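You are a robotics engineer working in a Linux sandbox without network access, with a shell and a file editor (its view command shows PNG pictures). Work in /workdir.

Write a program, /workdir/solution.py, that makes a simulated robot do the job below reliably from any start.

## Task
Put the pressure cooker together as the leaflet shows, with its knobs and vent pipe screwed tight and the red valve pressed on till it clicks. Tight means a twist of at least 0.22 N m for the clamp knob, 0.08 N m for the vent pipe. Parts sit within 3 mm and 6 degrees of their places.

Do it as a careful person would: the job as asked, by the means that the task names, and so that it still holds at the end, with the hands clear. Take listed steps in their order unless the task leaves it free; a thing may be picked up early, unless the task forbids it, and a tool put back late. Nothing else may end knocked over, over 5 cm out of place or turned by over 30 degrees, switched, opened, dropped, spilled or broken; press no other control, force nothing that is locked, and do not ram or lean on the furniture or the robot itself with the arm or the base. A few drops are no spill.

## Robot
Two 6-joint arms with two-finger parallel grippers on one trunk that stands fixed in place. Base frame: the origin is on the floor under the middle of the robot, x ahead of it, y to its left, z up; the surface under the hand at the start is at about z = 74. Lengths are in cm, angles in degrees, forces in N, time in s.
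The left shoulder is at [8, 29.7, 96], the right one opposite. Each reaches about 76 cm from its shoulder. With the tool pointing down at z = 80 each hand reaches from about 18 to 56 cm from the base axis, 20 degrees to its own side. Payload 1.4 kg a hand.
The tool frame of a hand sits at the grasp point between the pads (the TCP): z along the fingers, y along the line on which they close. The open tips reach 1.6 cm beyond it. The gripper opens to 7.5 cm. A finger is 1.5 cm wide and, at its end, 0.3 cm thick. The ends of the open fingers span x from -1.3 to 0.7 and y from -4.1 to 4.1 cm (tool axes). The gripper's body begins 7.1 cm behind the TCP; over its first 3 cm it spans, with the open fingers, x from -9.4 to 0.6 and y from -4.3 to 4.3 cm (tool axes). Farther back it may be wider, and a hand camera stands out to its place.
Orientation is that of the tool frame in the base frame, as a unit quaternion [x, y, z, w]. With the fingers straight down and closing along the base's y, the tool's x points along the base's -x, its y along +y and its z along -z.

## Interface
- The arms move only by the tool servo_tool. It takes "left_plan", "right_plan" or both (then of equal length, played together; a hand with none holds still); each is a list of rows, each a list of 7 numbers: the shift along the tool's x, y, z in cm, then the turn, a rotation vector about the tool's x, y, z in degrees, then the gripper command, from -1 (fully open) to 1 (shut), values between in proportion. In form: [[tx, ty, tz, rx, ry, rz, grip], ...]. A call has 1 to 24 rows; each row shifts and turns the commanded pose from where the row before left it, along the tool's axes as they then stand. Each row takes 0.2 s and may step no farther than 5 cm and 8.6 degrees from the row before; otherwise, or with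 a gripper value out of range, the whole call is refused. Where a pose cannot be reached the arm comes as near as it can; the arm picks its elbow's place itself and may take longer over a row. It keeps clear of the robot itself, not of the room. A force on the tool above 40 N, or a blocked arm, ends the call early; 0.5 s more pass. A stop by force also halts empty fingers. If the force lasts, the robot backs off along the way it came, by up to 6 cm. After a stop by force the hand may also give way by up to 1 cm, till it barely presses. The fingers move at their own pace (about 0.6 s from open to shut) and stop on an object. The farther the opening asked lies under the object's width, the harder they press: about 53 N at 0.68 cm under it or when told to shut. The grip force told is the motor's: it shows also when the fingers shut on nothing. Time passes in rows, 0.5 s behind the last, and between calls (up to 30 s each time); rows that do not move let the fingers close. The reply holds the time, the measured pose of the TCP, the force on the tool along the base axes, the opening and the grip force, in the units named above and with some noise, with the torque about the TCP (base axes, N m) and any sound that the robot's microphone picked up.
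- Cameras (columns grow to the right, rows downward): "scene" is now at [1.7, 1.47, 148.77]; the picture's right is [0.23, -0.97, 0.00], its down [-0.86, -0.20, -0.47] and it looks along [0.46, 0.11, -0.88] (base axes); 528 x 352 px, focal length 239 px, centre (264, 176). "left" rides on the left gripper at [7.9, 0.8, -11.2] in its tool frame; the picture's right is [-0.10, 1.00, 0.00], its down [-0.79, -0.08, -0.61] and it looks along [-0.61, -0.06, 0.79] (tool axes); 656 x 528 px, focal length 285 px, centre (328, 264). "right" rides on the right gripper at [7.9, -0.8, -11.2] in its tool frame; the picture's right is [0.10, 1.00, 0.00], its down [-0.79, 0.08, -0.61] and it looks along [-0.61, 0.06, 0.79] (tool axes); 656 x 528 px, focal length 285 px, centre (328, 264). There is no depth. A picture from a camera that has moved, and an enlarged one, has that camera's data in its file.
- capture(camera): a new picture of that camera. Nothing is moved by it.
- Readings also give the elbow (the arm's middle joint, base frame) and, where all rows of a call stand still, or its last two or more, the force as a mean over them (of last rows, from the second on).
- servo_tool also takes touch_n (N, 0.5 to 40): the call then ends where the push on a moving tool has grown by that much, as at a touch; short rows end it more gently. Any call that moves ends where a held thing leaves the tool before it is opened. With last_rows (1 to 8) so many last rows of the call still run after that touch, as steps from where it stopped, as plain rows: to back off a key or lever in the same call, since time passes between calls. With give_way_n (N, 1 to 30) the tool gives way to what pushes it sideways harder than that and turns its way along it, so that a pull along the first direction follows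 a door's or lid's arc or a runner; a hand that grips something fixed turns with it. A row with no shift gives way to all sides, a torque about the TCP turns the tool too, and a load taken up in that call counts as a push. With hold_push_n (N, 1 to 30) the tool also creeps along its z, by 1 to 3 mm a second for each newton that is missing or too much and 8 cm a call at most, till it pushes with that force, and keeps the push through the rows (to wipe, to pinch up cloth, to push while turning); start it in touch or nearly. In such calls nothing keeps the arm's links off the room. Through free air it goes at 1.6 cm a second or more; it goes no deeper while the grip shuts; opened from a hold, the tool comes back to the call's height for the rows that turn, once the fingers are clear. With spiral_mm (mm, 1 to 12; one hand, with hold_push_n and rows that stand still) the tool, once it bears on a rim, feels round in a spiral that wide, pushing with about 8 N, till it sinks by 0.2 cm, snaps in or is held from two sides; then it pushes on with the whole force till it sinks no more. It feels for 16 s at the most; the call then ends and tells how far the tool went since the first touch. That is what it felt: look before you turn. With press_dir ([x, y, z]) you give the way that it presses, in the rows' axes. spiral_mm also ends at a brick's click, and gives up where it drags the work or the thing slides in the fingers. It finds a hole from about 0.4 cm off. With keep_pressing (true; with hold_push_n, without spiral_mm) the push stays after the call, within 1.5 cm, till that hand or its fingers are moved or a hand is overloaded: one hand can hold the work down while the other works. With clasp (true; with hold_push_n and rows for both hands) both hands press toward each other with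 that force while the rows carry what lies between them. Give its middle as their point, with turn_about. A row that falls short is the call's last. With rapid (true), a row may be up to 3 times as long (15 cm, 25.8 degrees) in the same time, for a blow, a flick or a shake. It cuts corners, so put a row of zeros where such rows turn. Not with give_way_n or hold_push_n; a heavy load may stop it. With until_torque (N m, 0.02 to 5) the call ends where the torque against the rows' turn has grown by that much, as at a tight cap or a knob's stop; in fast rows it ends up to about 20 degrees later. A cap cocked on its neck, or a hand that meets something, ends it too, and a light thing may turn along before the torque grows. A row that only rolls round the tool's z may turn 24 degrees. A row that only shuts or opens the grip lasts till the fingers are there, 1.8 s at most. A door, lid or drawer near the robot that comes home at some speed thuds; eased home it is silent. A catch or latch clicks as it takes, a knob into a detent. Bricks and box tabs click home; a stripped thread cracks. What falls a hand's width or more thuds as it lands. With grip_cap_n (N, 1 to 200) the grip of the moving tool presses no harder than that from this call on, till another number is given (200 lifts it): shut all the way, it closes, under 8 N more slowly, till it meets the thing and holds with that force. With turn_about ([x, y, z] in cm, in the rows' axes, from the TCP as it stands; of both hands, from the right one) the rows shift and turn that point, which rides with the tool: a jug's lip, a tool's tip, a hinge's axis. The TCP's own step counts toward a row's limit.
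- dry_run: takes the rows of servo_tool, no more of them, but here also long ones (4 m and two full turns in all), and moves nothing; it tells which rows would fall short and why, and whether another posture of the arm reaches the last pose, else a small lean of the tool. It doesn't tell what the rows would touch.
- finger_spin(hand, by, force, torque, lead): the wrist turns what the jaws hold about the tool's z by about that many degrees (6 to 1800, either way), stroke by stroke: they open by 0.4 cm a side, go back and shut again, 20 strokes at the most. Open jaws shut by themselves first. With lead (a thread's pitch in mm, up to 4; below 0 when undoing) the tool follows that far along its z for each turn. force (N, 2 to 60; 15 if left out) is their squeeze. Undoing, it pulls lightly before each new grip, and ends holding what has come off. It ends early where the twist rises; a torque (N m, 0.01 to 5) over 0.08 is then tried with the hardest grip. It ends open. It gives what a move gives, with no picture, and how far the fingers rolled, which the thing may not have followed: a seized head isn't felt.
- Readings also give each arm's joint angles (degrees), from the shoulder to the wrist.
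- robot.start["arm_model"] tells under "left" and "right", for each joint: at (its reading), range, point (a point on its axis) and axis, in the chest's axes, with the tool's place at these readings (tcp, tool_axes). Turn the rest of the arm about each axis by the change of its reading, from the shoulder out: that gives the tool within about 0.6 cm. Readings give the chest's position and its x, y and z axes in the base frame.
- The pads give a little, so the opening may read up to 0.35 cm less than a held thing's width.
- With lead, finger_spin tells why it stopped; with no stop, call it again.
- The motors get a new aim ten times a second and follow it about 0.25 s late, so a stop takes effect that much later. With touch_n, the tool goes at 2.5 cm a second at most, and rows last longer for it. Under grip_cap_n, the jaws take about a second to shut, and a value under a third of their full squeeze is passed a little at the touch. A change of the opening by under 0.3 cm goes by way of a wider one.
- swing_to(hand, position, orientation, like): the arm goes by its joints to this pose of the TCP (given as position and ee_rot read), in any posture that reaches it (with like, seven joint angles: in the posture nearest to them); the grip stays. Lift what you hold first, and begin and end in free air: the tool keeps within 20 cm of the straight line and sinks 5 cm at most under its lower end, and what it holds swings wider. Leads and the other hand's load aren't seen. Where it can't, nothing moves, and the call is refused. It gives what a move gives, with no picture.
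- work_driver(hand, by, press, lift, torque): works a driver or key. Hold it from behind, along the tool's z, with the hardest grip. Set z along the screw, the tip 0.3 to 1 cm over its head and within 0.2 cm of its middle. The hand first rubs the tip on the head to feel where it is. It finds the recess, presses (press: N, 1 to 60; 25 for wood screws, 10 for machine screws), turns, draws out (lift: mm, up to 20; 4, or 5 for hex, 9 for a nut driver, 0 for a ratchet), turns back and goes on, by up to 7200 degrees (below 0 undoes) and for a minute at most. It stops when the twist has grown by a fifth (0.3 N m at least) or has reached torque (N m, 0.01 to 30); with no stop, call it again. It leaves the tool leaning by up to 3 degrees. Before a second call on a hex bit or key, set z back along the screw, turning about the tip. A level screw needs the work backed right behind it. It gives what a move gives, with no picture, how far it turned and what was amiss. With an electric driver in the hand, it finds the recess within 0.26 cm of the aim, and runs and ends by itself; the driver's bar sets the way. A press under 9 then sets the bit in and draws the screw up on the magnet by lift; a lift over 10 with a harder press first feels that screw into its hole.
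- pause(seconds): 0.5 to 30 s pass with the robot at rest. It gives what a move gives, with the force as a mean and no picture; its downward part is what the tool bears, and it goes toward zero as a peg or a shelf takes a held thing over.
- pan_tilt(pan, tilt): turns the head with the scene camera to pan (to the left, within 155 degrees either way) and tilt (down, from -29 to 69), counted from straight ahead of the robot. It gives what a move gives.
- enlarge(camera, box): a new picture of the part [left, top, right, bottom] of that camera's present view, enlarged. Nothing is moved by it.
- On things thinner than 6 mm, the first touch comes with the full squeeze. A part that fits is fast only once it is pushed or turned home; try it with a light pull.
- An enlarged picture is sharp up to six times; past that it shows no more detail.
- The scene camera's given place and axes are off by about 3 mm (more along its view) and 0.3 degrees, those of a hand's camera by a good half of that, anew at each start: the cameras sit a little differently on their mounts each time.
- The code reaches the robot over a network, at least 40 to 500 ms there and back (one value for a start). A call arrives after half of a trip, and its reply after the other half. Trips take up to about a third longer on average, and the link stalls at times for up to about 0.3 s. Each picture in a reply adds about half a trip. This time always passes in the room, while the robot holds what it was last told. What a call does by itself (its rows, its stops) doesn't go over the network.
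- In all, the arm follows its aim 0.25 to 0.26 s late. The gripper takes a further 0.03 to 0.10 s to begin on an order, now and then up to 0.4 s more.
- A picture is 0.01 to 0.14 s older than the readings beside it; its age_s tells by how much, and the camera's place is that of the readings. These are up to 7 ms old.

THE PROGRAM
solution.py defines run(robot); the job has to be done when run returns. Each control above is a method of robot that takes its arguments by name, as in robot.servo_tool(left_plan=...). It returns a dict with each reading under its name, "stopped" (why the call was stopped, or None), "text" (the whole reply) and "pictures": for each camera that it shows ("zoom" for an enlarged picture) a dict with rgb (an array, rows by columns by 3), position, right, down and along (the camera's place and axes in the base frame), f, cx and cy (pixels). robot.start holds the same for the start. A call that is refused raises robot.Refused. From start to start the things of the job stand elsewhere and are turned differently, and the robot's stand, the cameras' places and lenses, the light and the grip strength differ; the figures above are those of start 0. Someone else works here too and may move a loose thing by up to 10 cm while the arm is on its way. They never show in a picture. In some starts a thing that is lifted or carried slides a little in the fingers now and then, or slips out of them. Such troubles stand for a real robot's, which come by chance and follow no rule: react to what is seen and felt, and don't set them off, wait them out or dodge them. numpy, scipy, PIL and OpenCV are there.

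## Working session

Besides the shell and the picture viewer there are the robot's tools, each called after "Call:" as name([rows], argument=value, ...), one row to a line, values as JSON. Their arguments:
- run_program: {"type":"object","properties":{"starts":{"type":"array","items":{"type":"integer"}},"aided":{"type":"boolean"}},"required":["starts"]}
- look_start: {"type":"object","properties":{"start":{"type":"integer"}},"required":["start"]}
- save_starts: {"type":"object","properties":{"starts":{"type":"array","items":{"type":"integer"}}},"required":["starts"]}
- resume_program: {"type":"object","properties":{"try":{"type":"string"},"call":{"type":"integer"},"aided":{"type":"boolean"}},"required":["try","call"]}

Start 0 reads:
time_s: 0.0
left_position: [30.44, 25.07, 101.17]
left_ee_rot: [0.003, 1.0, -0.004, 0.001]
left_wrist_force: [-0.4, 0.7, -0.2]
left_wrist_torque: [0.01, 0.02, -0.02]
left_finger_gap: 7.5
left_grasp_force: 0.2
left_joint angles: [9.5, 4.7, 0.0, 92.5, 82.7, 89.6, 9.2]
left_elbow: [10.11, 29.29, 122.29]
right_position: [40.0, -29.93, 88.47]
right_ee_rot: [-0.003, 1.0, 0.003, 0.003]
right_wrist_force: [0.3, -0.2, 0.8]
right_wrist_torque: [0.02, 0.0, 0.02]
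right_finger_gap: 7.5
right_grasp_force: 0.0
right_joint angles: [0.0, 27.0, 0.0, 92.8, 59.8, 89.7, -0.3]
right_elbow: [20.0, -30.01, 119.5]
chest position: [-0.0, -0.01, 95.99]
chest axes: [[1.0, 0.0, 0.0], [0.0, 1.0, 0.0], [0.0, 0.0, 1.0]]
head pan, tilt: [13.1, 61.7]
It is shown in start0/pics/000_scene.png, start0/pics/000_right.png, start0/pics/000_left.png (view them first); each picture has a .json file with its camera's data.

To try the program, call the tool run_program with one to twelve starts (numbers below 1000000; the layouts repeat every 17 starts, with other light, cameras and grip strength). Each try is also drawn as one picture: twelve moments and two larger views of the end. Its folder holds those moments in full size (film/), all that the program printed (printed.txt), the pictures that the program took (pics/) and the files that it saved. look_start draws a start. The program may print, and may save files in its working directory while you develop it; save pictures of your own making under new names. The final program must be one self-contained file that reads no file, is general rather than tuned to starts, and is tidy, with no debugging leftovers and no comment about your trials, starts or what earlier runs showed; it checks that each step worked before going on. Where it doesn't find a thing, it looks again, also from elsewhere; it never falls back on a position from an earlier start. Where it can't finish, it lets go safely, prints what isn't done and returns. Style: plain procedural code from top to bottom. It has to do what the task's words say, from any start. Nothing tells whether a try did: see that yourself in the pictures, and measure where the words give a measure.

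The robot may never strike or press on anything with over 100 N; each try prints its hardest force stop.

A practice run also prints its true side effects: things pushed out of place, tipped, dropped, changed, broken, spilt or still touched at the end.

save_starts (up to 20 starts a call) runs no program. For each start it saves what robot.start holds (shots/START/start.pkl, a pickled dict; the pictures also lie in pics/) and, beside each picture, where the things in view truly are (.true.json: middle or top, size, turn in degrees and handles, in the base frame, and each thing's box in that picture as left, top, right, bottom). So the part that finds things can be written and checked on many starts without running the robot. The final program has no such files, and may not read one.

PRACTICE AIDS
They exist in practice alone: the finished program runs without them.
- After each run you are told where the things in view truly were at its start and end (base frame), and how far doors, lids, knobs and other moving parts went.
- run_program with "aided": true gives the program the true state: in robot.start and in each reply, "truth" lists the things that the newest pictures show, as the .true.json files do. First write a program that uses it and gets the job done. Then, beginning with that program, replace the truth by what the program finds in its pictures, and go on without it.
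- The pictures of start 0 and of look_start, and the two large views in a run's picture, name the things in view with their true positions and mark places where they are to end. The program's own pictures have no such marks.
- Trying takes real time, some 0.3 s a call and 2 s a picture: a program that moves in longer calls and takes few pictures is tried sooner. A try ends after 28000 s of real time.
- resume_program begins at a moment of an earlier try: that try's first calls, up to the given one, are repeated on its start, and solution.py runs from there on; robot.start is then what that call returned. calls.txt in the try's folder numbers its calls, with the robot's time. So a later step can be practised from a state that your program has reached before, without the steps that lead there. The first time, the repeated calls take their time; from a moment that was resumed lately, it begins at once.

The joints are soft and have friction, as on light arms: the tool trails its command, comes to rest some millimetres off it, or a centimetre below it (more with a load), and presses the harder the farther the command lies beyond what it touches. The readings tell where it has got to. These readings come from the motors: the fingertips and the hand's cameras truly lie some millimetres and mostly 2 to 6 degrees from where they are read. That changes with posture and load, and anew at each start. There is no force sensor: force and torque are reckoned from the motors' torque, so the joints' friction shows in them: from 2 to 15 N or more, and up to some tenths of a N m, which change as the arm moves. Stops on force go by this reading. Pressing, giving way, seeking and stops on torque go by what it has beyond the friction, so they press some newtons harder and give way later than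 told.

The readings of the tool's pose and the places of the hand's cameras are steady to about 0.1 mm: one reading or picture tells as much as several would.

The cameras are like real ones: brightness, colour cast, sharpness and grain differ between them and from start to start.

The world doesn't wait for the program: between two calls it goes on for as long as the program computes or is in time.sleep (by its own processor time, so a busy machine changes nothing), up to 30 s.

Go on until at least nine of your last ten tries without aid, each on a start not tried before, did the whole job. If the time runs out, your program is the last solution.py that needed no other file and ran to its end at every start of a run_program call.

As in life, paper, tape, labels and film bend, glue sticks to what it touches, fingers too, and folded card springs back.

```bash
cd /workdir; ls -laR . | head -50; cat start0/pics/*.json; nproc; free -g; python3 -c "import numpy, scipy, cv2; print(numpy.__version__, scipy.__version__, cv2.__version__)"
```

```text
.:
total 16
drwxr-xr-x  4 agent agent 4096 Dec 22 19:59 .
drwxr-xr-x 22 root  root  4096 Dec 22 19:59 ..
drwxr-xr-x  2 agent agent 4096 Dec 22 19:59 pics
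drwxr-xr-x  3 agent agent 4096 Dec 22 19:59 start0

./pics:
total 8
drwxr-xr-x 2 agent agent 4096 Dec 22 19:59 .
drwxr-xr-x 4 agent agent 4096 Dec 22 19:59 ..

./start0:
total 12
drwxr-xr-x 3 agent agent 4096 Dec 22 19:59 .
drwxr-xr-x 4 agent agent 4096 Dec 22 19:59 ..
drwxr-xr-x 2 agent agent 4096 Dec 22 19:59 pics

./start0/pics:
total 1188
drwxr-xr-x 2 agent agent   4096 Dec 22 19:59 .
drwxr-xr-x 3 agent agent   4096 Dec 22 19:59 ..
-rw-r--r-- 1 agent agent    198 Jan  1  1970 000_left.json
-rw-r--r-- 1 agent agent 459955 Jan  1  1970 000_left.png
-rw-r--r-- 1 agent agent    196 Jan  1  1970 000_right.json
-rw-r--r-- 1 agent agent 437938 Jan  1  1970 000_right.png
-rw-r--r-- 1 agent agent    193 Jan  1  1970 000_scene.json
-rw-r--r-- 1 agent agent 293682 Jan  1  1970 000_scene.png
{"position": [22.62, 26.02, 112.43], "right": [0.1045, 0.9945, -0.0066], "down": [0.7864, -0.0785, 0.6127], "along": [0.6088, -0.0692, -0.7903], "f": 284.9, "cx": 328.0, "cy": 264.0, "age_s": 0.043}{"position": [32.08, -30.78, 99.71], "right": [-0.1012, 0.9948, 0.0058], "down": [0.7839, 0.0762, 0.6161], "along": [0.6125, 0.0669, -0.7877], "f": 284.9, "cx": 328.0, "cy": 264.0, "age_s": 0.031}{"position": [1.7, 1.47, 148.77], "right": [0.2271, -0.9739, 0.0], "down": [-0.8572, -0.1999, -0.4746], "along": [0.4622, 0.1078, -0.8802], "f": 238.8, "cx": 264.0, "cy": 176.0, "age_s": 0.054}2
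               total        used        free      shared  buff/cache   available
Mem:               3           0           3           0           0           3
Swap:              0           0           0
2.3.5 1.16.1 4.12.0
```

View /workdir/start0/pics/000_scene.png

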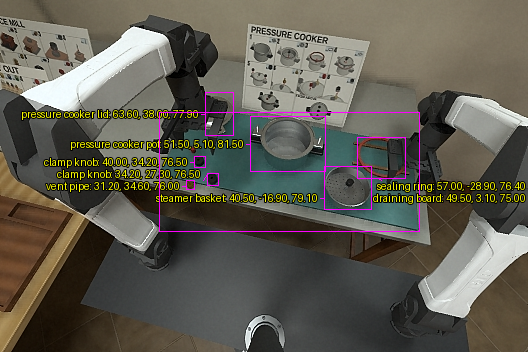

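View /workdir/start0/pics/000_right.png

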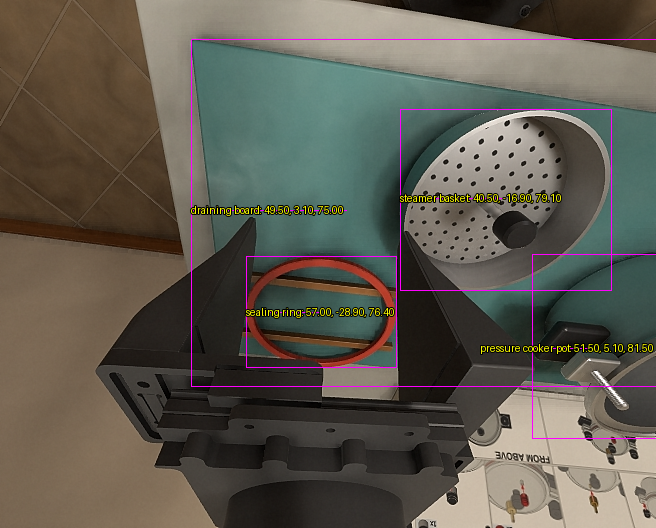

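View /workdir/start0/pics/000_left.png

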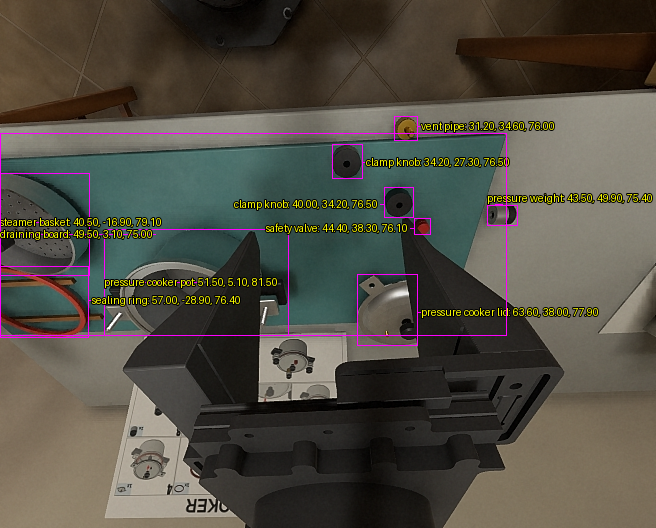

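Call:
save_starts(starts=[0,1,2,3,4,5,6,7,8,9,10,11,12,13,14,15,16])

```text
shots/0: start.pkl, pics/000_scene.true.json, pics/000_right.true.json, pics/000_left.true.json
shots/1: start.pkl, pics/000_scene.true.json, pics/000_right.true.json, pics/000_left.true.json
shots/2: start.pkl, pics/000_scene.true.json, pics/000_right.true.json, pics/000_left.true.json
shots/3: start.pkl, pics/000_scene.true.json, pics/000_right.true.json, pics/000_left.true.json
shots/4: start.pkl, pics/000_scene.true.json, pics/000_right.true.json, pics/000_left.true.json
shots/5: start.pkl, pics/000_scene.true.json, pics/000_right.true.json, pics/000_left.true.json
shots/6: start.pkl, pics/000_scene.true.json, pics/000_right.true.json, pics/000_left.true.json
shots/7: start.pkl, pics/000_scene.true.json, pics/000_right.true.json, pics/000_left.true.json
shots/8: start.pkl, pics/000_scene.true.json, pics/000_right.true.json, pics/000_left.true.json
shots/9: start.pkl, pics/000_scene.true.json, pics/000_right.true.json, pics/000_left.true.json
shots/10: start.pkl, pics/000_scene.true.json, pics/000_right.true.json, pics/000_left.true.json
shots/11: start.pkl, pics/000_scene.true.json, pics/000_right.true.json, pics/000_left.true.json
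shots/12: start.pkl, pics/000_scene.true.json, pics/000_right.true.json, pics/000_left.true.json
shots/13: start.pkl, pics/000_scene.true.json, pics/000_right.true.json, pics/000_left.true.json
shots/14: start.pkl, pics/000_scene.true.json, pics/000_right.true.json, pics/000_left.true.json
shots/15: start.pkl, pics/000_scene.true.json, pics/000_right.true.json, pics/000_left.true.json
shots/16: start.pkl, pics/000_scene.true.json, pics/000_right.true.json, pics/000_left.true.json
```

Call:
look_start(start=1)

```text
time_s: 0.0
left_position: [25.53, 10.0, 101.14]
left_ee_rot: [0.003, 1.0, 0.001, 0.003]
left_wrist_force: [0.2, 1.1, 0.0]
left_wrist_torque: [0.01, -0.04, 0.04]
left_finger_gap: 7.49
left_grasp_force: 0.0
left_joint angles: [40.0, 9.0, 0.0, 87.7, 83.2, 90.3, 39.8]
left_elbow: [10.69, 26.1, 122.09]
right_position: [25.74, -46.2, 101.03]
right_ee_rot: [0.003, 1.0, -0.004, 0.0]
right_wrist_force: [-0.5, -0.7, -0.6]
right_wrist_torque: [0.03, 0.01, -0.01]
right_finger_gap: 7.49
right_grasp_force: 0.1
right_joint angles: [-33.6, 4.1, 0.0, 93.5, 82.1, 90.4, -33.4]
right_elbow: [9.19, -32.12, 122.3]
chest position: [-0.0, -0.0, 96.01]
chest axes: [[1.0, 0.0, 0.0], [0.0, 1.0, 0.0], [0.0, 0.0, 1.0]]
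head pan, tilt: [1.9, 50.1]
pictures: runs/002_start1/pics/000_scene.png, runs/002_start1/pics/000_right.png, runs/002_start1/pics/000_left.png
```

```bash
cd /workdir; ls -R shots/0 runs; cat shots/0/pics/*.true.json; python3 -c "
import pickle
d=pickle.load(open('shots/0/start.pkl','rb'))
for k,v in d.items():
    if k!='pictures': print(k,':',v)
print({k:{kk:(vv if kk!='rgb' else vv.shape) for kk,vv in v.items()} for k,v in d['pictures'].items()})
"
```

```text
runs:
002_start1

runs/002_start1:
pics

runs/002_start1/pics:
000_left.json
000_left.png
000_right.json
000_right.png
000_scene.json
000_scene.png

shots/0:
pics
start.pkl

shots/0/pics:
000_left.json
000_left.png
000_left.true.json
000_right.json
000_right.png
000_right.true.json
000_scene.json
000_scene.png
000_scene.true.json
{"time_s": 0.0, "things": [{"name": "pressure cooker pot", "centre": [51.5, 5.1, 81.5], "size": [25.6, 18.2, 12.6], "yaw": -90.0, "tilt": 0, "foot_top_z": [75.2, 87.8], "box": [104, 229, 288, 335]}, {"name": "steamer basket", "centre": [40.5, -16.9, 79.1], "size": [14.4, 14.4, 7.8], "yaw": -90.0, "tilt": 0, "foot_top_z": [75.2, 83.0], "box": [0, 173, 89, 275]}, {"name": "sealing ring", "centre": [57.0, -28.9, 76.4], "size": [17.2, 17.2, 0.8], "yaw": -90.0, "tilt": 0, "foot_top_z": [76.0, 76.8], "box": [0, 266, 88, 337]}, {"name": "pressure cooker lid", "centre": [63.6, 38.0, 77.9], "size": [24.0, 17.8, 5.5], "yaw": -141.0, "tilt": 0, "foot_top_z": [75.2, 80.7], "box": [357, 274, 417, 345]}, {"name": "pressure weight", "centre": [43.5, 49.9, 75.4], "size": [2.8, 2.8, 2.9], "yaw": 179.0, "tilt": 90, "foot_top_z": [73.7, 77.0], "box": [487, 205, 517, 225]}, {"name": "clamp knob", "centre": [40.0, 34.2, 76.5], "size": [3.6, 3.6, 2.6], "yaw": 130.0, "tilt": 0, "foot_top_z": [75.2, 77.8],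 "box": [384, 187, 413, 217]}, {"name": "clamp knob", "centre": [34.2, 27.3, 76.5], "size": [3.6, 3.6, 2.6], "yaw": -5.0, "tilt": 0, "foot_top_z": [75.2, 77.8], "box": [332, 144, 362, 178]}, {"name": "vent pipe", "centre": [31.2, 34.6, 76.0], "size": [2.4, 2.3, 4.0], "yaw": -17.0, "tilt": 0, "foot_top_z": [74.0, 78.0], "box": [394, 116, 417, 140]}, {"name": "safety valve", "centre": [44.4, 38.3, 76.1], "size": [1.8, 1.8, 1.9], "yaw": 61.0, "tilt": 0, "foot_top_z": [75.2, 77.1], "box": [414, 218, 430, 234]}, {"name": "draining board", "centre": [49.5, 3.1, 75.0], "size": [88.0, 34.0, 2.0], "yaw": -90.0, "tilt": 0, "foot_top_z": [74.0, 76.0], "box": [0, 133, 506, 335]}]}{"time_s": 0.0, "things": [{"name": "pressure cooker pot", "centre": [51.5, 5.1, 81.5], "size": [25.6, 18.2, 12.6], "yaw": -90.0, "tilt": 0, "foot_top_z": [75.2, 87.8], "box": [532, 254, 656, 438]}, {"name": "steamer basket", "centre": [40.5, -16.9, 79.1], "size": [14.4, 14.4, 7.8], "yaw": -90.0, "tilt": 0, "foot_top_z": [75.2, 83.0], "box": [400, 109, 611, 290]}, {"name": "sealing ring", "centre": [57.0, -28.9, 76.4], "size": [17.2, 17.2, 0.8], "yaw": -90.0, "tilt": 0, "foot_top_z": [76.0, 76.8], "box": [246, 256, 396, 367]}, {"name": "pressure cooker lid", "centre": [63.6, 38.0, 77.9], "size": [24.0, 17.8, 5.5], "yaw": -141.0, "tilt": 0, "foot_top_z": [75.2, 80.7]}, {"name": "pressure weight", "centre": [43.5, 49.9, 75.4], "size": [2.8, 2.8, 2.9], "yaw": 179.0, "tilt": 90, "foot_top_z": [73.7, 77.0]}, {"name": "clamp knob", "centre": [40.0, 34.2, 76.5], "size": [3.6, 3.6, 2.6], "yaw": 130.0, "tilt": 0, "foot_top_z": [75.2, 77.8]}, {"name": "clamp knob", "centre": [34.2, 27.3, 76.5], "size": [3.6, 3.6, 2.6], "yaw": -5.0, "tilt": 0, "foot_top_z": [75.2, 77.8]}, {"name": "vent pipe", "centre": [31.2, 34.6, 76.0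], "size": [2.4, 2.3, 4.0], "yaw": -17.0, "tilt": 0, "foot_top_z": [74.0, 78.0]}, {"name": "safety valve", "centre": [44.4, 38.3, 76.1], "size": [1.8, 1.8, 1.9], "yaw": 61.0, "tilt": 0, "foot_top_z": [75.2, 77.1]}, {"name": "draining board", "centre": [49.5, 3.1, 75.0], "size": [88.0, 34.0, 2.0], "yaw": -90.0, "tilt": 0, "foot_top_z": [74.0, 76.0], "box": [191, 39, 656, 386]}]}{"time_s": 0.0, "things": [{"name": "pressure cooker pot", "centre": [51.5, 5.1, 81.5], "size": [25.6, 18.2, 12.6], "yaw": -90.0, "tilt": 0, "foot_top_z": [75.2, 87.8], "box": [250, 116, 325, 171]}, {"name": "steamer basket", "centre": [40.5, -16.9, 79.1], "size": [14.4, 14.4, 7.8], "yaw": -90.0, "tilt": 0, "foot_top_z": [75.2, 83.0], "box": [324, 166, 371, 209]}, {"name": "sealing ring", "centre": [57.0, -28.9, 76.4], "size": [17.2, 17.2, 0.8], "yaw": -90.0, "tilt": 0, "foot_top_z": [76.0, 76.8], "box": [357, 137, 405, 178]}, {"name": "pressure cooker lid", "centre": [63.6, 38.0, 77.9], "size": [24.0, 17.8, 5.5], "yaw": -141.0, "tilt": 0, "foot_top_z": [75.2, 80.7], "box": [205, 92, 233, 135]}, {"name": "pressure weight", "centre": [43.5, 49.9, 75.4], "size": [2.8, 2.8, 2.9], "yaw": 179.0, "tilt": 90, "foot_top_z": [73.7, 77.0]}, {"name": "clamp knob", "centre": [40.0, 34.2, 76.5], "size": [3.6, 3.6, 2.6], "yaw": 130.0, "tilt": 0, "foot_top_z": [75.2, 77.8], "box": [194, 156, 205, 167]}, {"name": "clamp knob", "centre": [34.2, 27.3, 76.5], "size": [3.6, 3.6, 2.6], "yaw": -5.0, "tilt": 0, "foot_top_z": [75.2, 77.8], "box": [207, 173, 218, 185]}, {"name": "vent pipe", "centre": [31.2, 34.6, 76.0], "size": [2.4, 2.3, 4.0], "yaw": -17.0, "tilt": 0, "foot_top_z": [74.0, 78.0], "box": [186, 180, 194, 189]}, {"name": "safety valve", "centre": [44.4, 38.3, 76.1], "size": [1.8, 1.8, 1.9], "yaw": 61.0, "tilt":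 0, "foot_top_z": [75.2, 77.1]}, {"name": "draining board", "centre": [49.5, 3.1, 75.0], "size": [88.0, 34.0, 2.0], "yaw": -90.0, "tilt": 0, "foot_top_z": [74.0, 76.0], "box": [159, 112, 419, 231]}]}stopped : None
text : time_s: 0.0
left_position: [30.44, 25.07, 101.17]
left_ee_rot: [0.003, 1.0, -0.004, 0.001]
left_wrist_force: [-0.4, 0.7, -0.2]
left_wrist_torque: [0.01, 0.02, -0.02]
left_finger_gap: 7.5
left_grasp_force: 0.2
left_joint angles: [9.5, 4.7, 0.0, 92.5, 82.7, 89.6, 9.2]
left_elbow: [10.11, 29.29, 122.29]
right_position: [40.0, -29.93, 88.47]
right_ee_rot: [-0.003, 1.0, 0.003, 0.003]
right_wrist_force: [0.3, -0.2, 0.8]
right_wrist_torque: [0.02, 0.0, 0.02]
right_finger_gap: 7.5
right_grasp_force: 0.0
right_joint angles: [0.0, 27.0, 0.0, 92.8, 59.8, 89.7, -0.3]
right_elbow: [20.0, -30.01, 119.5]
chest position: [-0.0, -0.01, 95.99]
chest axes: [[1.0, 0.0, 0.0], [0.0, 1.0, 0.0], [0.0, 0.0, 1.0]]
head pan, tilt: [13.1, 61.7]
time_s : 0.0
left_position : [30.44, 25.07, 101.17]
left_ee_rot : [0.003, 1.0, -0.004, 0.001]
left_wrist_force : [-0.4, 0.7, -0.2]
left_wrist_torque : [0.01, 0.02, -0.02]
left_finger_gap : 7.5
left_grasp_force : 0.2
left_joint angles : [9.5, 4.7, 0.0, 92.5, 82.7, 89.6, 9.2]
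left_elbow : [10.11, 29.29, 122.29]
right_position : [40.0, -29.93, 88.47]
right_ee_rot : [-0.003, 1.0, 0.003, 0.003]
right_wrist_force : [0.3, -0.2, 0.8]
right_wrist_torque : [0.02, 0.0, 0.02]
right_finger_gap : 7.5
right_grasp_force : 0.0
right_joint angles : [0.0, 27.0, 0.0, 92.8, 59.8, 89.7, -0.3]
right_elbow : [20.0, -30.01, 119.5]
chest position : [-0.0, -0.01, 95.99]
chest axes : [[1.0, 0.0, 0.0], [0.0, 1.0, 0.0], [0.0, 0.0, 1.0]]
head pan, tilt : [13.1, 61.7]
arm_model : {'left': {'at': [9.52, 4.65, 0.0, 92.52, 82.65, 89.61, 9.19], 'range': [[-148.0, 173.0], [-88.0, 118.0], [0.0, 0.0], [2.0, 175.0], [-88.0, 88.0], [2.0, 178.0], [-118.0, 118.0]], 'point': [[6.0, 30.0, -4.09], [7.97, 29.67, 0.0], [7.97, 29.67, 0.0], [10.08, 29.31, 26.31], [34.8, 25.17, 29.2], [38.71, 24.51, 21.82], [34.82, 25.14, 18.27]], 'axis': [[0.0, 0.0, -1.0], [0.1655, 0.9862, 0.0], [0.0, 0.0, 0.0], [0.1655, 0.9862, 0.0], [0.1655, 0.9862, 0.0], [0.9862, -0.1655, 0.0029], [-0.0017, 0.0072, 1.0]], 'slides': [False, False, False, False, False, False, False], 'tcp': [30.45, 25.07, 5.17], 'tool_axes': [[-1.0, 0.0058, -0.0018], [0.0058, 1.0, -0.0072], [0.0017, -0.0072, -1.0]]}, 'right': {'at': [0.02, 27.04, 0.0, 92.83, 59.77, 89.69, -0.27], 'range': [[-148.0, 173.0], [-88.0, 118.0], [0.0, 0.0], [2.0, 175.0], [-88.0, 88.0], [2.0, 178.0], [-118.0, 118.0]], 'point': [[6.0, -30.0, -4.09], [8.0, -30.0, 0.0], [8.0, -30.0, 0.0], [20.0, -29.99, 23.51], [44.24, -29.99, 16.52], [48.23, -29.99, 9.14], [44.3, -29.97, 5.59]], 'axis': [[0.0, 0.0, 1.0], [-0.0003, 1.0, 0.0], [0.0, 0.0, 0.0], [-0.0003, 1.0, 0.0], [-0.0003, 1.0, 0.0], [-1.0, -0.0003, -0.0063], [0.0063, 0.0054, -1.0]], 'slides': [False, False, False, False, False, False, False], 'tcp': [39.99, -29.92, -7.54], 'tool_axes': [[-1.0, -0.0049, -0.0063], [-0.005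, 1.0, 0.0054], [0.0063, 0.0054, -1.0]]}}
{'scene': {'position': array([  1.7 ,   1.47, 148.77]), 'right': array([ 0.2271, -0.9739,  0.    ]), 'down': array([-0.8572, -0.1999, -0.4746]), 'along': array([ 0.4622,  0.1078, -0.8802]), 'f': 238.8, 'cx': 264.0, 'cy': 176.0, 'age_s': 0.054, 'rgb': (352, 528, 3)}, 'right': {'position': array([ 32.08, -30.78,  99.71]), 'right': array([-0.1012,  0.9948,  0.0058]), 'down': array([0.7839, 0.0762, 0.6161]), 'along': array([ 0.6125,  0.0669, -0.7877]), 'f': 284.9, 'cx': 328.0, 'cy': 264.0, 'age_s': 0.031, 'rgb': (528, 656, 3)}, 'left': {'position': array([ 22.62,  26.02, 112.43]), 'right': array([ 0.1045,  0.9945, -0.0066]), 'down': array([ 0.7864, -0.0785,  0.6127]), 'along': array([ 0.6088, -0.0692, -0.7903]), 'f': 284.9, 'cx': 328.0, 'cy': 264.0, 'age_s': 0.043, 'rgb': (528, 656, 3)}}
```

View /workdir/runs/002_start1/pics/000_scene.png

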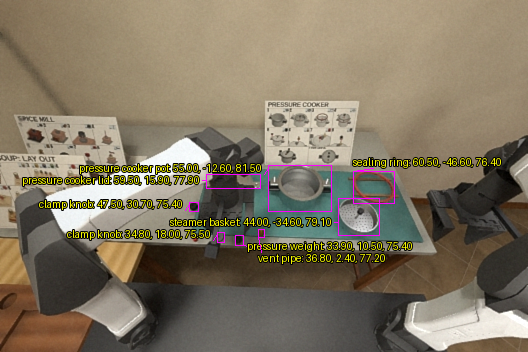

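```bash
cd /workdir; cat > tab.py <<'E'
import json,pickle,glob,sys
for s in sorted(int(x.split('/')[1]) for x in glob.glob('shots/*')):
    d=pickle.load(open(f'shots/{s}/start.pkl','rb'))
    t=json.load(open(f'shots/{s}/pics/000_scene.true.json'))['things']
    print('==',s,d['left_position'],d['right_position'],d['head pan, tilt'],d['chest position'],d['pictures']['scene']['position'], d['pictures']['scene']['f'],d['pictures']['left']['f'])
    for o in t: print('   ',o['name'].ljust(22),o['centre'],o['size'],o['yaw'],o['tilt'],o['foot_top_z'])
E
python3 tab.py
cat > solution.py <<'E'
def run(robot):
    robot.enlarge(camera="scene", box=[240,20,372,125])
    robot.enlarge(camera="scene", box=[244,30,310,80])
    robot.enlarge(camera="scene", box=[300,35,370,90])
    robot.enlarge(camera="scene", box=[240,70,310,120])
    robot.enlarge(camera="scene", box=[295,75,365,125])
    r=robot.enlarge(camera="scene", box=[245,110,333,175])
    print(r['text'])
    print({k:{kk:(vv if kk!='rgb' else vv.shape) for kk,vv in v.items()} for k,v in r['pictures'].items()})
    robot.enlarge(camera="left", box=[320,100,530,250])
    robot.enlarge(camera="left", box=[340,260,450,350])
    robot.enlarge(camera="right", box=[230,240,410,380])
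    robot.enlarge(camera="right", box=[520,300,656,440])
    print(robot.start.get('truth'))
    print(dir(robot))
E
```

```text
== 0 [30.44, 25.07, 101.17] [40.0, -29.93, 88.47] [13.1, 61.7] [-0.0, -0.01, 95.99] [  1.7    1.47 148.77] 238.8 284.9
    pressure cooker pot    [51.5, 5.1, 81.5] [25.6, 18.2, 12.6] -90.0 0 [75.2, 87.8]
    steamer basket         [40.5, -16.9, 79.1] [14.4, 14.4, 7.8] -90.0 0 [75.2, 83.0]
    sealing ring           [57.0, -28.9, 76.4] [17.2, 17.2, 0.8] -90.0 0 [76.0, 76.8]
    pressure cooker lid    [63.6, 38.0, 77.9] [24.0, 17.8, 5.5] -141.0 0 [75.2, 80.7]
    pressure weight        [43.5, 49.9, 75.4] [2.8, 2.8, 2.9] 179.0 90 [73.7, 77.0]
    clamp knob             [40.0, 34.2, 76.5] [3.6, 3.6, 2.6] 130.0 0 [75.2, 77.8]
    clamp knob             [34.2, 27.3, 76.5] [3.6, 3.6, 2.6] -5.0 0 [75.2, 77.8]
    vent pipe              [31.2, 34.6, 76.0] [2.4, 2.3, 4.0] -17.0 0 [74.0, 78.0]
    safety valve           [44.4, 38.3, 76.1] [1.8, 1.8, 1.9] 61.0 0 [75.2, 77.1]
    draining board         [49.5, 3.1, 75.0] [88.0, 34.0, 2.0] -90.0 0 [74.0, 76.0]
== 1 [25.53, 10.0, 101.14] [25.74, -46.2, 101.03] [1.9, 50.1] [-0.0, -0.0, 96.01] [  3.09   0.26 150.2 ] 207.4 284.9
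    pressure cooker pot    [55.0, -12.6, 81.5] [25.6, 18.2, 12.6] -90.0 0 [75.2, 87.8]
    steamer basket         [44.0, -34.6, 79.1] [14.4, 14.4, 7.8] -90.0 0 [75.2, 83.0]
    sealing ring           [60.5, -46.6, 76.4] [17.2, 17.2, 0.8] -90.0 0 [76.0, 76.8]
    pressure cooker lid    [59.5, 15.9, 77.9] [24.0, 17.8, 5.5] -90.0 0 [75.2, 80.7]
    pressure weight        [33.9, 10.5, 75.4] [2.8, 2.8, 2.9] -47.0 0 [74.0, 76.9]
    clamp knob             [34.8, 18.0, 75.5] [3.6, 3.6, 2.6] 47.0 12 [73.7, 77.2]
    clamp knob             [47.5, 30.7, 75.4] [3.6, 3.6, 2.6] -179.0 11 [73.8, 77.1]
    vent pipe              [36.8, 2.4, 77.2] [2.4, 2.3, 4.0] -43.0 0 [75.2, 79.2]
    safety valve           [34.0, 26.9, 75.0] [1.8, 1.8, 1.9] -29.0 0 [74.0, 75.9]
== 2 [29.98, 14.62, 101.18] [26.05, -8.48, 101.16] [3.2, 58.8] [-0.0, -0.01, 95.99] [  2.19   0.39 149.1 ] 271.8 284.9
    pressure cooker pot    [55.0, 1.6, 81.5] [25.6, 18.2, 12.6] -90.0 0 [75.2, 87.8]
    steamer basket         [44.0, -20.4, 79.1] [14.4, 14.4, 7.8] -90.0 0 [75.2, 83.0]
    sealing ring           [60.5, -32.4, 76.4] [17.2, 17.2, 0.8] -90.0 0 [76.0, 76.8]
    pressure cooker lid    [59.5, 30.1, 77.9] [24.0, 17.8, 5.5] -90.0 0 [75.2, 80.7]
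    pressure weight        [38.3, 36.4, 76.6] [2.8, 2.8, 2.9] -122.0 0 [75.2, 78.1]
    clamp knob             [40.0, 43.3, 76.5] [3.6, 3.6, 2.6] 18.0 0 [75.2, 77.8]
    clamp knob             [36.3, 21.4, 76.5] [3.6, 3.6, 2.6] 50.0 0 [75.2, 77.8]
    vent pipe              [39.4, 15.5, 77.2] [2.4, 2.3, 4.0] -22.0 0 [75.2, 79.2]
    safety valve           [37.5, 11.6, 76.1] [1.8, 1.8, 1.9] 140.0 0 [75.2, 77.1]
    draining board         [53.0, -0.4, 75.0] [88.0, 34.0, 2.0] -90.0 0 [74.0, 76.0]
== 3 [31.58, 23.79, 101.14] [27.06, -3.35, 101.21] [4.3, 56.9] [-0.0, 0.0, 96.02] [  2.38   0.53 149.33] 226.6 284.9
    pressure cooker pot    [58.6, 5.1, 81.5] [25.6, 18.2, 12.6] -90.0 0 [75.2, 87.8]
    steamer basket         [47.6, -16.9, 79.1] [14.4, 14.4, 7.8] -90.0 0 [75.2, 83.0]
    sealing ring           [64.1, -28.9, 76.4] [17.2, 17.2, 0.8] -90.0 0 [76.0, 76.8]
    pressure cooker lid    [63.1, 33.6, 77.9] [24.0, 17.8, 5.5] -90.0 0 [75.2, 80.7]
    pressure weight        [37.5, 20.6, 75.4] [2.8, 2.8, 2.9] 90.0 0 [74.0, 76.9]
    clamp knob             [40.0, 31.0, 76.5] [3.6, 3.6, 2.6] -46.0 0 [75.2, 77.8]
    clamp knob             [39.7, 45.9, 76.5] [3.6, 3.6, 2.6] 64.0 0 [75.2, 77.8]
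    vent pipe              [51.8, 49.8, 76.0] [2.4, 2.3, 4.0] 155.0 0 [74.0, 78.0]
    safety valve           [37.7, 13.6, 75.0] [1.8, 1.8, 1.9] 82.0 0 [74.0, 75.9]
    draining board         [56.6, 3.1, 75.0] [88.0, 34.0, 2.0] -90.0 0 [74.0, 76.0]
== 4 [29.62, 15.27, 101.22] [26.74, -5.55, 101.24] [2.8, 56.8] [0.0, 0.01, 96.0] [  2.41   0.35 149.33] 204.4 284.9
    pressure cooker pot    [51.5, 5.1, 81.5] [25.6, 18.2, 12.6] -90.0 0 [75.2, 87.8]
    steamer basket         [40.5, -16.9, 79.1] [14.4, 14.4, 7.8] -90.0 0 [75.2, 83.0]
    sealing ring           [57.0, -28.9, 76.4] [17.2, 17.2, 0.8] -90.0 0 [76.0, 76.8]
    pressure cooker lid    [56.0, 33.6, 77.9] [24.0, 17.8, 5.5] -90.0 0 [75.2, 80.7]
    pressure weight        [30.7, 20.6, 75.4] [2.8, 2.8, 2.9] -55.0 0 [74.0, 76.9]
    clamp knob             [35.8, 43.3, 76.5] [3.6, 3.6, 2.6] -54.0 0 [75.2, 77.8]
    clamp knob             [33.3, 37.7, 76.5] [3.6, 3.6, 2.6] -52.0 0 [75.2, 77.8]
    vent pipe              [31.0, 30.3, 76.0] [2.4, 2.3, 4.0] -118.0 0 [74.0, 78.0]
    safety valve           [30.1, 1.2, 75.0] [1.8, 1.8, 1.9] -110.0 0 [74.0, 75.9]
    draining board         [49.5, 3.1, 75.0] [88.0, 34.0, 2.0] -90.0 0 [74.0, 76.0]
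== 5 [31.53, 23.76, 101.16] [26.87, -4.88, 101.19] [1.5, 58.6] [-0.0, 0.0, 96.01] [  2.22   0.18 149.12] 255.4 284.9
    pressure cooker pot    [55.0, 1.6, 81.5] [25.6, 18.2, 12.6] -90.0 0 [75.2, 87.8]
    steamer basket         [44.0, -20.4, 79.1] [14.4, 14.4, 7.8] -90.0 0 [75.2, 83.0]
    sealing ring           [60.5, -32.4, 76.4] [17.2, 17.2, 0.8] -90.0 0 [76.0, 76.8]
    pressure cooker lid    [59.5, 30.1, 77.9] [24.0, 17.8, 5.5] -90.0 0 [75.2, 80.7]
    pressure weight        [44.8, 18.2, 76.6] [2.8, 2.8, 2.9] -157.0 0 [75.2, 78.1]
    clamp knob             [38.3, 41.8, 76.5] [3.6, 3.6, 2.6] -111.0 0 [75.2, 77.8]
    clamp knob             [34.8, 27.9, 75.5] [3.6, 3.6, 2.6] -4.0 12 [73.8, 77.1]
    vent pipe              [33.7, 36.1, 76.0] [2.4, 2.3, 4.0] -108.0 0 [74.0, 78.0]
    safety valve           [38.1, 34.4, 76.1] [1.8, 1.8, 1.9] -152.0 0 [75.2, 77.1]
    draining board         [53.0, -0.4, 75.0] [88.0, 34.0, 2.0] -90.0 0 [74.0, 76.0]
== 6 [31.48, 23.96, 101.18] [39.95, -30.16, 88.46] [5.4, 62.9] [0.01, -0.01, 96.01] [  1.7    0.59 148.62] 227.8 284.9
    pressure cooker pot    [48.0, 8.6, 81.5] [25.6, 18.2, 12.6] -90.0 0 [75.2, 87.8]
    steamer basket         [37.0, -13.4, 79.1] [14.4, 14.4, 7.8] -90.0 0 [75.2, 83.0]
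    sealing ring           [53.5, -25.4, 76.4] [17.2, 17.2, 0.8] -90.0 0 [76.0, 76.8]
    pressure cooker lid    [52.5, 37.1, 77.9] [24.0, 17.8, 5.5] -90.0 0 [75.2, 80.7]
    pressure weight        [27.5, 15.1, 75.4] [2.8, 2.8, 2.9] 175.0 0 [74.0, 76.9]
    clamp knob             [31.3, 45.5, 76.5] [3.6, 3.6, 2.6] 147.0 0 [75.2, 77.8]
    clamp knob             [27.6, 34.7, 75.6] [3.6, 3.6, 2.6] 125.0 51 [72.8, 78.4]
    vent pipe              [27.4, 26.1, 76.0] [2.4, 2.3, 4.0] -28.0 0 [74.0, 78.0]
    safety valve           [33.1, 32.4, 76.1] [1.8, 1.8, 1.9] 123.0 0 [75.2, 77.1]
    draining board         [46.0, 6.6, 75.0] [88.0, 34.0, 2.0] -90.0 0 [74.0, 76.0]
== 7 [29.59, 15.5, 101.16] [26.15, -45.77, 101.04] [-10.1, 45.9] [-0.01, 0.01, 96.0] [  3.34  -1.41 150.78] 245.4 284.9
    pressure cooker pot    [62.1, -5.5, 81.5] [25.6, 18.2, 12.6] -90.0 0 [75.2, 87.8]
    steamer basket         [47.7, -27.5, 79.1] [14.4, 14.4, 7.8] -137.0 0 [75.2, 83.0]
    sealing ring           [67.6, -39.5, 76.4] [17.2, 17.2, 0.8] -90.0 0 [76.0, 76.8]
    pressure cooker lid    [66.6, 23.0, 77.9] [24.0, 17.8, 5.5] -90.0 0 [75.2, 80.7]
    pressure weight        [41.1, -18.2, 75.4] [2.8, 2.8, 2.9] -125.0 0 [74.0, 76.9]
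    clamp knob             [46.6, 16.8, 76.5] [3.6, 3.6, 2.6] -85.0 0 [75.2, 77.8]
    clamp knob             [53.1, 37.7, 75.5] [3.6, 3.6, 2.6] -142.0 12 [73.7, 77.3]
    vent pipe              [50.4, 10.3, 77.2] [2.4, 2.3, 4.0] -158.0 0 [75.2, 79.2]
    safety valve           [43.6, 34.7, 76.1] [1.8, 1.8, 1.9] 90.0 0 [75.2, 77.1]
== 8 [23.19, 49.11, 101.04] [26.94, -4.76, 101.19] [2.6, 58.9] [-0.01, 0.02, 96.01] [  2.19   0.3  149.09] 220.3 284.9
    pressure cooker pot    [55.0, 1.6, 81.5] [25.6, 18.2, 12.6] -90.0 0 [75.2, 87.8]
    steamer basket         [44.0, -20.4, 79.1] [14.4, 14.4, 7.8] -90.0 0 [75.2, 83.0]
    sealing ring           [60.5, -32.4, 76.4] [17.2, 17.2, 0.8] -90.0 0 [76.0, 76.8]
    pressure cooker lid    [63.3, 38.7, 77.9] [24.0, 17.8, 5.5] -178.0 0 [75.2, 80.7]
    pressure weight        [40.6, 20.9, 76.6] [2.8, 2.8, 2.9] 45.0 0 [75.2, 78.1]
    clamp knob             [38.3, 40.9, 76.5] [3.6, 3.6, 2.6] -4.0 0 [75.2, 77.8]
    clamp knob             [49.8, 24.6, 76.5] [3.6, 3.6, 2.6] -24.0 0 [75.2, 77.8]
    vent pipe              [34.7, 24.6, 76.0] [2.4, 2.3, 4.0] 160.0 0 [74.0, 78.0]
    safety valve           [42.8, 33.2, 76.1] [1.8, 1.8, 1.9] -147.0 0 [75.2, 77.1]
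    draining board         [53.0, -0.4, 75.0] [88.0, 34.0, 2.0] -90.0 0 [74.0, 76.0]
== 9 [29.32, 15.98, 101.19] [25.48, -9.94, 101.18] [6.2, 59.6] [0.02, -0.01, 96.01] [  2.07   0.72 148.99] 261.5 284.9
    pressure cooker pot    [55.0, 1.6, 81.5] [25.6, 18.2, 12.6] -90.0 0 [75.2, 87.8]
    steamer basket         [44.0, -20.4, 79.1] [14.4, 14.4, 7.8] -90.0 0 [75.2, 83.0]
    sealing ring           [60.5, -32.4, 76.4] [17.2, 17.2, 0.8] -90.0 0 [76.0, 76.8]
    pressure cooker lid    [59.5, 30.1, 77.9] [24.0, 17.8, 5.5] -90.0 0 [75.2, 80.7]
    pressure weight        [37.6, 13.2, 76.6] [2.8, 2.8, 2.9] 57.0 0 [75.2, 78.1]
    clamp knob             [34.8, 27.4, 75.5] [3.6, 3.6, 2.6] -12.0 12 [73.7, 77.2]
    clamp knob             [42.5, 30.6, 76.5] [3.6, 3.6, 2.6] -90.0 0 [75.2, 77.8]
    vent pipe              [39.5, 45.0, 76.0] [2.4, 2.3, 4.0] 77.0 0 [74.0, 78.0]
    safety valve           [33.8, -3.8, 75.0] [1.8, 1.8, 1.9] -147.0 0 [74.0, 75.9]
    draining board         [53.0, -0.4, 75.0] [88.0, 34.0, 2.0] -90.0 0 [74.0, 76.0]
== 10 [29.01, 16.55, 101.17] [25.94, -9.0, 101.18] [1.1, 58.9] [-0.0, -0.0, 96.02] [2.190e+00 1.400e-01 1.491e+02] 245.1 284.9
    pressure cooker pot    [55.0, 1.6, 81.5] [25.6, 18.2, 12.6] -90.0 0 [75.2, 87.8]
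    steamer basket         [44.0, -20.4, 79.1] [14.4, 14.4, 7.8] -90.0 0 [75.2, 83.0]
    sealing ring           [60.5, -32.4, 76.4] [17.2, 17.2, 0.8] -90.0 0 [76.0, 76.8]
    pressure cooker lid    [59.5, 30.1, 77.9] [24.0, 17.8, 5.5] -90.0 0 [75.2, 80.7]
    pressure weight        [33.3, 33.0, 75.4] [2.8, 2.8, 2.9] -92.0 89 [73.4, 77.3]
    clamp knob             [46.6, 45.0, 75.6] [3.6, 3.6, 2.6] 74.0 50 [73.1, 78.1]
    clamp knob             [40.8, 21.7, 76.5] [3.6, 3.6, 2.6] 73.0 0 [75.2, 77.8]
    vent pipe              [34.4, 23.0, 76.0] [2.4, 2.3, 4.0] -50.0 0 [74.0, 78.0]
    safety valve           [33.9, -10.8, 75.0] [1.8, 1.8, 1.9] -8.0 0 [74.0, 75.9]
    draining board         [53.0, -0.4, 75.0] [88.0, 34.0, 2.0] -90.0 0 [74.0, 76.0]
== 11 [32.16, 39.38, 101.2] [39.95, -30.15, 88.46] [9.8, 62.7] [-0.0, 0.0, 96.02] [  1.65   1.08 148.64] 202.3 284.9
    pressure cooker pot    [48.0, 8.6, 81.5] [25.6, 18.2, 12.6] -90.0 0 [75.2, 87.8]
    steamer basket         [37.0, -13.4, 79.1] [14.4, 14.4, 7.8] -90.0 0 [75.2, 83.0]
    sealing ring           [53.5, -25.4, 76.4] [17.2, 17.2, 0.8] -90.0 0 [76.0, 76.8]
    pressure cooker lid    [52.5, 37.1, 77.9] [24.0, 17.8, 5.5] -90.0 0 [75.2, 80.7]
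    pressure weight        [29.3, 25.7, 76.6] [2.8, 2.8, 2.9] -44.0 0 [75.2, 78.1]
    clamp knob             [34.0, 57.7, 75.3] [3.6, 3.6, 2.6] 145.0 180 [74.0, 76.6]
    clamp knob             [40.4, 53.7, 75.3] [3.6, 3.6, 2.6] -130.0 0 [74.0, 76.6]
    vent pipe              [27.5, 14.4, 76.0] [2.4, 2.3, 4.0] -44.0 0 [74.0, 78.0]
    safety valve           [27.7, 45.4, 75.0] [1.8, 1.8, 1.9] 166.0 0 [74.0, 75.9]
    draining board         [46.0, 6.6, 75.0] [88.0, 34.0, 2.0] -90.0 0 [74.0, 76.0]
== 12 [33.6, 26.2, 101.2] [27.2, -2.41, 101.17] [5.6, 58.3] [0.01, 0.0, 96.01] [  2.22   0.66 149.16] 202.3 284.9
    pressure cooker pot    [56.1, 8.4, 81.5] [25.6, 18.2, 12.6] -90.0 0 [75.2, 87.8]
    steamer basket         [45.0, -13.6, 79.1] [14.4, 14.4, 7.8] -90.0 0 [75.2, 83.0]
    sealing ring           [61.4, -25.7, 76.4] [17.2, 17.2, 0.8] -90.0 0 [76.0, 76.8]
    pressure cooker lid    [59.0, 48.3, 77.9] [24.0, 17.8, 5.5] -47.0 0 [75.2, 80.7]
    pressure weight        [33.8, 32.4, 75.4] [2.8, 2.8, 2.9] -92.0 90 [73.8, 77.0]
    clamp knob             [45.8, 34.4, 76.5] [3.6, 3.6, 2.6] -63.0 0 [75.2, 77.8]
    clamp knob             [47.9, 40.1, 76.5] [3.6, 3.6, 2.6] -148.0 0 [75.2, 77.8]
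    vent pipe              [34.1, 42.2, 75.1] [2.4, 2.3, 4.0] 77.0 90 [73.5, 76.8]
    safety valve           [41.7, 18.0, 76.1] [1.8, 1.8, 1.9] -90.0 0 [75.2, 77.1]
    draining board         [54.1, 6.4, 75.0] [88.0, 34.0, 2.0] -90.0 0 [74.0, 76.0]
== 13 [30.23, 25.57, 101.15] [26.98, -4.26, 101.24] [6.4, 57.8] [0.02, -0.0, 96.0] [  2.27   0.78 149.22] 197.1 284.9
    pressure cooker pot    [58.6, 5.1, 81.5] [25.6, 18.2, 12.6] -90.0 0 [75.2, 87.8]
    steamer basket         [47.6, -16.9, 79.1] [14.4, 14.4, 7.8] -90.0 0 [75.2, 83.0]
    sealing ring           [64.1, -28.9, 76.4] [17.2, 17.2, 0.8] -90.0 0 [76.0, 76.8]
    pressure cooker lid    [68.3, 34.9, 77.9] [24.0, 17.8, 5.5] -40.0 0 [75.2, 80.7]
    pressure weight        [41.1, 28.8, 76.6] [2.8, 2.8, 2.9] -62.0 0 [75.2, 78.1]
    clamp knob             [41.4, 18.5, 76.5] [3.6, 3.6, 2.6] 129.0 0 [75.2, 77.8]
    clamp knob             [44.3, 43.1, 76.5] [3.6, 3.6, 2.6] 149.0 0 [75.2, 77.8]
    vent pipe              [48.6, 46.5, 77.2] [2.4, 2.3, 4.0] 135.0 0 [75.2, 79.2]
    safety valve           [38.3, 14.8, 75.0] [1.8, 1.8, 1.9] -49.0 0 [74.0, 75.9]
    draining board         [56.6, 3.1, 75.0] [88.0, 34.0, 2.0] -90.0 0 [74.0, 76.0]
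== 14 [29.32, 15.84, 101.18] [25.64, -9.46, 101.18] [2.3, 55.4] [0.0, 0.0, 96.01] [  2.57   0.3  149.51] 224.5 284.9
    pressure cooker pot    [62.1, 1.6, 81.5] [25.6, 18.2, 12.6] -90.0 0 [75.2, 87.8]
    steamer basket         [47.4, -22.8, 79.1] [14.4, 14.4, 7.8] 42.0 0 [75.2, 83.0]
    sealing ring           [67.6, -32.4, 76.4] [17.2, 17.2, 0.8] -90.0 0 [76.0, 76.8]
    pressure cooker lid    [66.6, 30.1, 77.9] [24.0, 17.8, 5.5] -90.0 0 [75.2, 80.7]
    pressure weight        [43.4, 23.1, 76.6] [2.8, 2.8, 2.9] -53.0 0 [75.2, 78.1]
    clamp knob             [43.1, 38.5, 76.5] [3.6, 3.6, 2.6] 64.0 1 [75.2, 77.8]
    clamp knob             [49.0, 18.7, 76.5] [3.6, 3.6, 2.6] 77.0 0 [75.2, 77.8]
    vent pipe              [52.4, 45.6, 76.0] [2.4, 2.3, 4.0] -58.0 0 [74.0, 78.0]
    safety valve           [45.2, 13.6, 76.1] [1.8, 1.8, 1.9] 0.0 0 [75.2, 77.1]
    draining board         [60.1, -0.4, 75.0] [88.0, 34.0, 2.0] -90.0 0 [74.0, 76.0]
== 15 [32.71, 22.16, 101.17] [26.39, -6.91, 101.2] [8.2, 61.3] [0.01, -0.01, 96.0] [  1.84   0.93 148.8 ] 243.6 284.9
    pressure cooker pot    [51.5, 5.1, 81.5] [25.6, 18.2, 12.6] -90.0 0 [75.2, 87.8]
    steamer basket         [40.5, -16.9, 79.1] [14.4, 14.4, 7.8] -90.0 0 [75.2, 83.0]
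    sealing ring           [57.0, -28.9, 76.4] [17.2, 17.2, 0.8] -90.0 0 [76.0, 76.8]
    pressure cooker lid    [56.0, 33.6, 77.9] [24.0, 17.8, 5.5] -90.0 0 [75.2, 80.7]
    pressure weight        [34.7, 19.2, 76.6] [2.8, 2.8, 2.9] -180.0 0 [75.2, 78.1]
    clamp knob             [33.8, 48.6, 75.4] [3.6, 3.6, 2.6] -44.0 10 [73.7, 77.2]
    clamp knob             [31.3, 29.3, 75.5] [3.6, 3.6, 2.6] -87.0 12 [73.8, 77.1]
    vent pipe              [43.8, 49.1, 76.0] [2.4, 2.3, 4.0] -51.0 0 [74.0, 78.0]
    safety valve           [30.3, -4.2, 75.0] [1.8, 1.8, 1.9] -30.0 0 [74.0, 75.9]
    draining board         [49.5, 3.1, 75.0] [88.0, 34.0, 2.0] -90.0 0 [74.0, 76.0]
== 16 [23.56, 48.82, 101.18] [26.29, -7.66, 101.17] [-7.9, 61.3] [0.01, -0.01, 95.99] [  1.85  -0.89 148.8 ] 240.4 284.9
    pressure cooker pot    [62.1, 1.6, 81.5] [25.6, 18.2, 12.6] -90.0 0 [75.2, 87.8]
    steamer basket         [47.0, -20.1, 79.1] [14.4, 14.4, 7.8] 124.0 0 [75.2, 83.0]
    sealing ring           [67.6, -32.4, 76.4] [17.2, 17.2, 0.8] -90.0 0 [76.0, 76.8]
    pressure cooker lid    [66.6, 30.1, 77.9] [24.0, 17.8, 5.5] -90.0 0 [75.2, 80.7]
    pressure weight        [44.3, 20.6, 76.6] [2.8, 2.8, 2.9] 98.0 0 [75.2, 78.1]
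    clamp knob             [45.8, 38.2, 76.5] [3.6, 3.6, 2.6] -112.0 0 [75.2, 77.8]
    clamp knob             [49.6, 30.6, 76.5] [3.6, 3.6, 2.6] -90.0 0 [75.2, 77.8]
    vent pipe              [41.6, 16.1, 76.0] [2.4, 2.3, 4.0] -104.0 0 [74.0, 78.0]
    safety valve           [40.7, 24.2, 75.0] [1.8, 1.8, 1.9] 63.0 0 [74.0, 75.9]
    draining board         [60.1, -0.4, 75.0] [88.0, 34.0, 2.0] -90.0 0 [74.0, 76.0]
```

Call:
run_program(starts=[0], aided=true)

```text
start 0: the program ran to its end; ended at 3 s after 10 calls; force stops 0; side effects: none; picture: runs/003_start0/film.png
truly, at the start (base frame, cm): pressure cooker pot middle [51.5, 5.1, 81.5], turned -90.0 degrees; steamer basket middle [40.5, -16.9, 79.1], turned -90.0 degrees; sealing ring middle [57.0, -28.9, 76.4], turned -90.0 degrees; pressure cooker lid middle [63.6, 38.0, 77.9], turned -141.0 degrees; pressure weight middle [43.5, 49.9, 75.4], turned 179.0 degrees; clamp knob middle [40.0, 34.2, 76.5], turned 130.0 degrees; clamp knob middle [34.2, 27.3, 76.5], turned -5.0 degrees; vent pipe middle [31.2, 34.6, 76.0], turned -17.0 degrees; safety valve middle [44.4, 38.3, 76.1], turned 61.0 degrees; draining board middle [49.5, 3.1, 75.0], turned -90.0 degrees
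truly, at the end (base frame, cm): pressure cooker pot middle [51.5, 5.1, 81.5], turned -90.0 degrees; steamer basket middle [40.5, -16.9, 79.1], turned -90.0 degrees; sealing ring middle [57.0, -28.9, 76.4], turned -90.0 degrees; pressure cooker lid middle [63.6, 38.0, 77.9], turned -141.0 degrees; pressure weight middle [43.5, 49.9, 75.4], turned 179.0 degrees; clamp knob middle [40.0, 34.2, 76.5], turned 130.0 degrees; clamp knob middle [34.2, 27.3, 76.5], turned -5.0 degrees; vent pipe middle [31.2, 34.6, 76.0], turned -17.0 degrees; safety valve middle [44.4, 38.3, 76.1], turned 61.0 degrees; draining board middle [49.5, 3.1, 75.0], turned -90.0 degrees
5.42 times; it has an f, cx and cy of its own
{'zoom': {'position': array([  1.7 ,   1.47, 148.77]), 'right': array([ 0.2271, -0.9739,  0.    ]), 'down': array([-0.8572, -0.1999, -0.4746]), 'along': array([ 0.4622,  0.1078, -0.8802]), 'f': 1293.2, 'cx': 128.6, 'cy': 357.4, 'age_s': 0.048, 'rgb': (352, 528, 3)}}
[{'name': 'pressure cooker pot', 'centre': [51.5, 5.1, 81.5], 'size': [25.6, 18.2, 12.6], 'yaw': -90.0, 'tilt': 0, 'foot_top_z': [75.2, 87.8]}, {'name': 'steamer basket', 'centre': [40.5, -16.9, 79.1], 'size': [14.4, 14.4, 7.8], 'yaw': -90.0, 'tilt': 0, 'foot_top_z': [75.2, 83.0]}, {'name': 'sealing ring', 'centre': [57.0, -28.9, 76.4], 'size': [17.2, 17.2, 0.8], 'yaw': -90.0, 'tilt': 0, 'foot_top_z': [76.0, 76.8]}, {'name': 'pressure cooker lid', 'centre': [63.6, 38.0, 77.9], 'size': [24.0, 17.8, 5.5], 'yaw': -141.0, 'tilt': 0, 'foot_top_z': [75.2, 80.7]}, {'name': 'pressure weight', 'centre': [43.5, 49.9, 75.4], 'size': [2.8, 2.8, 2.9], 'yaw': 179.0, 'tilt': 90, 'foot_top_z': [73.7, 77.0]}, {'name': 'clamp knob', 'centre': [40.0, 34.2, 76.5], 'size': [3.6, 3.6, 2.6], 'yaw': 130.0, 'tilt': 0, 'foot_top_z': [75.2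, 77.8]}, {'name': 'clamp knob', 'centre': [34.2, 27.3, 76.5], 'size': [3.6, 3.6, 2.6], 'yaw': -5.0, 'tilt': 0, 'foot_top_z': [75.2, 77.8]}, {'name': 'vent pipe', 'centre': [31.2, 34.6, 76.0], 'size': [2.4, 2.3, 4.0], 'yaw': -17.0, 'tilt': 0, 'foot_top_z': [74.0, 78.0]}, {'name': 'safety valve', 'centre': [44.4, 38.3, 76.1], 'size': [1.8, 1.8, 1.9], 'yaw': 61.0, 'tilt': 0, 'foot_top_z': [75.2, 77.1]}, {'name': 'draining board', 'centre': [49.5, 3.1, 75.0], 'size': [88.0, 34.0, 2.0], 'yaw': -90.0, 'tilt': 0, 'foot_top_z': [74.0, 76.0]}]
['Refused', '__class__', '__delattr__', '__dict__', '__dir__', '__doc__', '__eq__', '__firstlineno__', '__format__', '__ge__', '__getattr__', '__getattribute__', '__getstate__', '__gt__', '__hash__', '__init__', '__init_subclass__', '__le__', '__lt__', '__module__', '__ne__', '__new__', '__reduce__', '__reduce_ex__', '__repr__', '__setattr__', '__sizeof__', '__static_attributes__', '__str__', '__subclasshook__', '__weakref__', '_answer', '_n', 'start']
```

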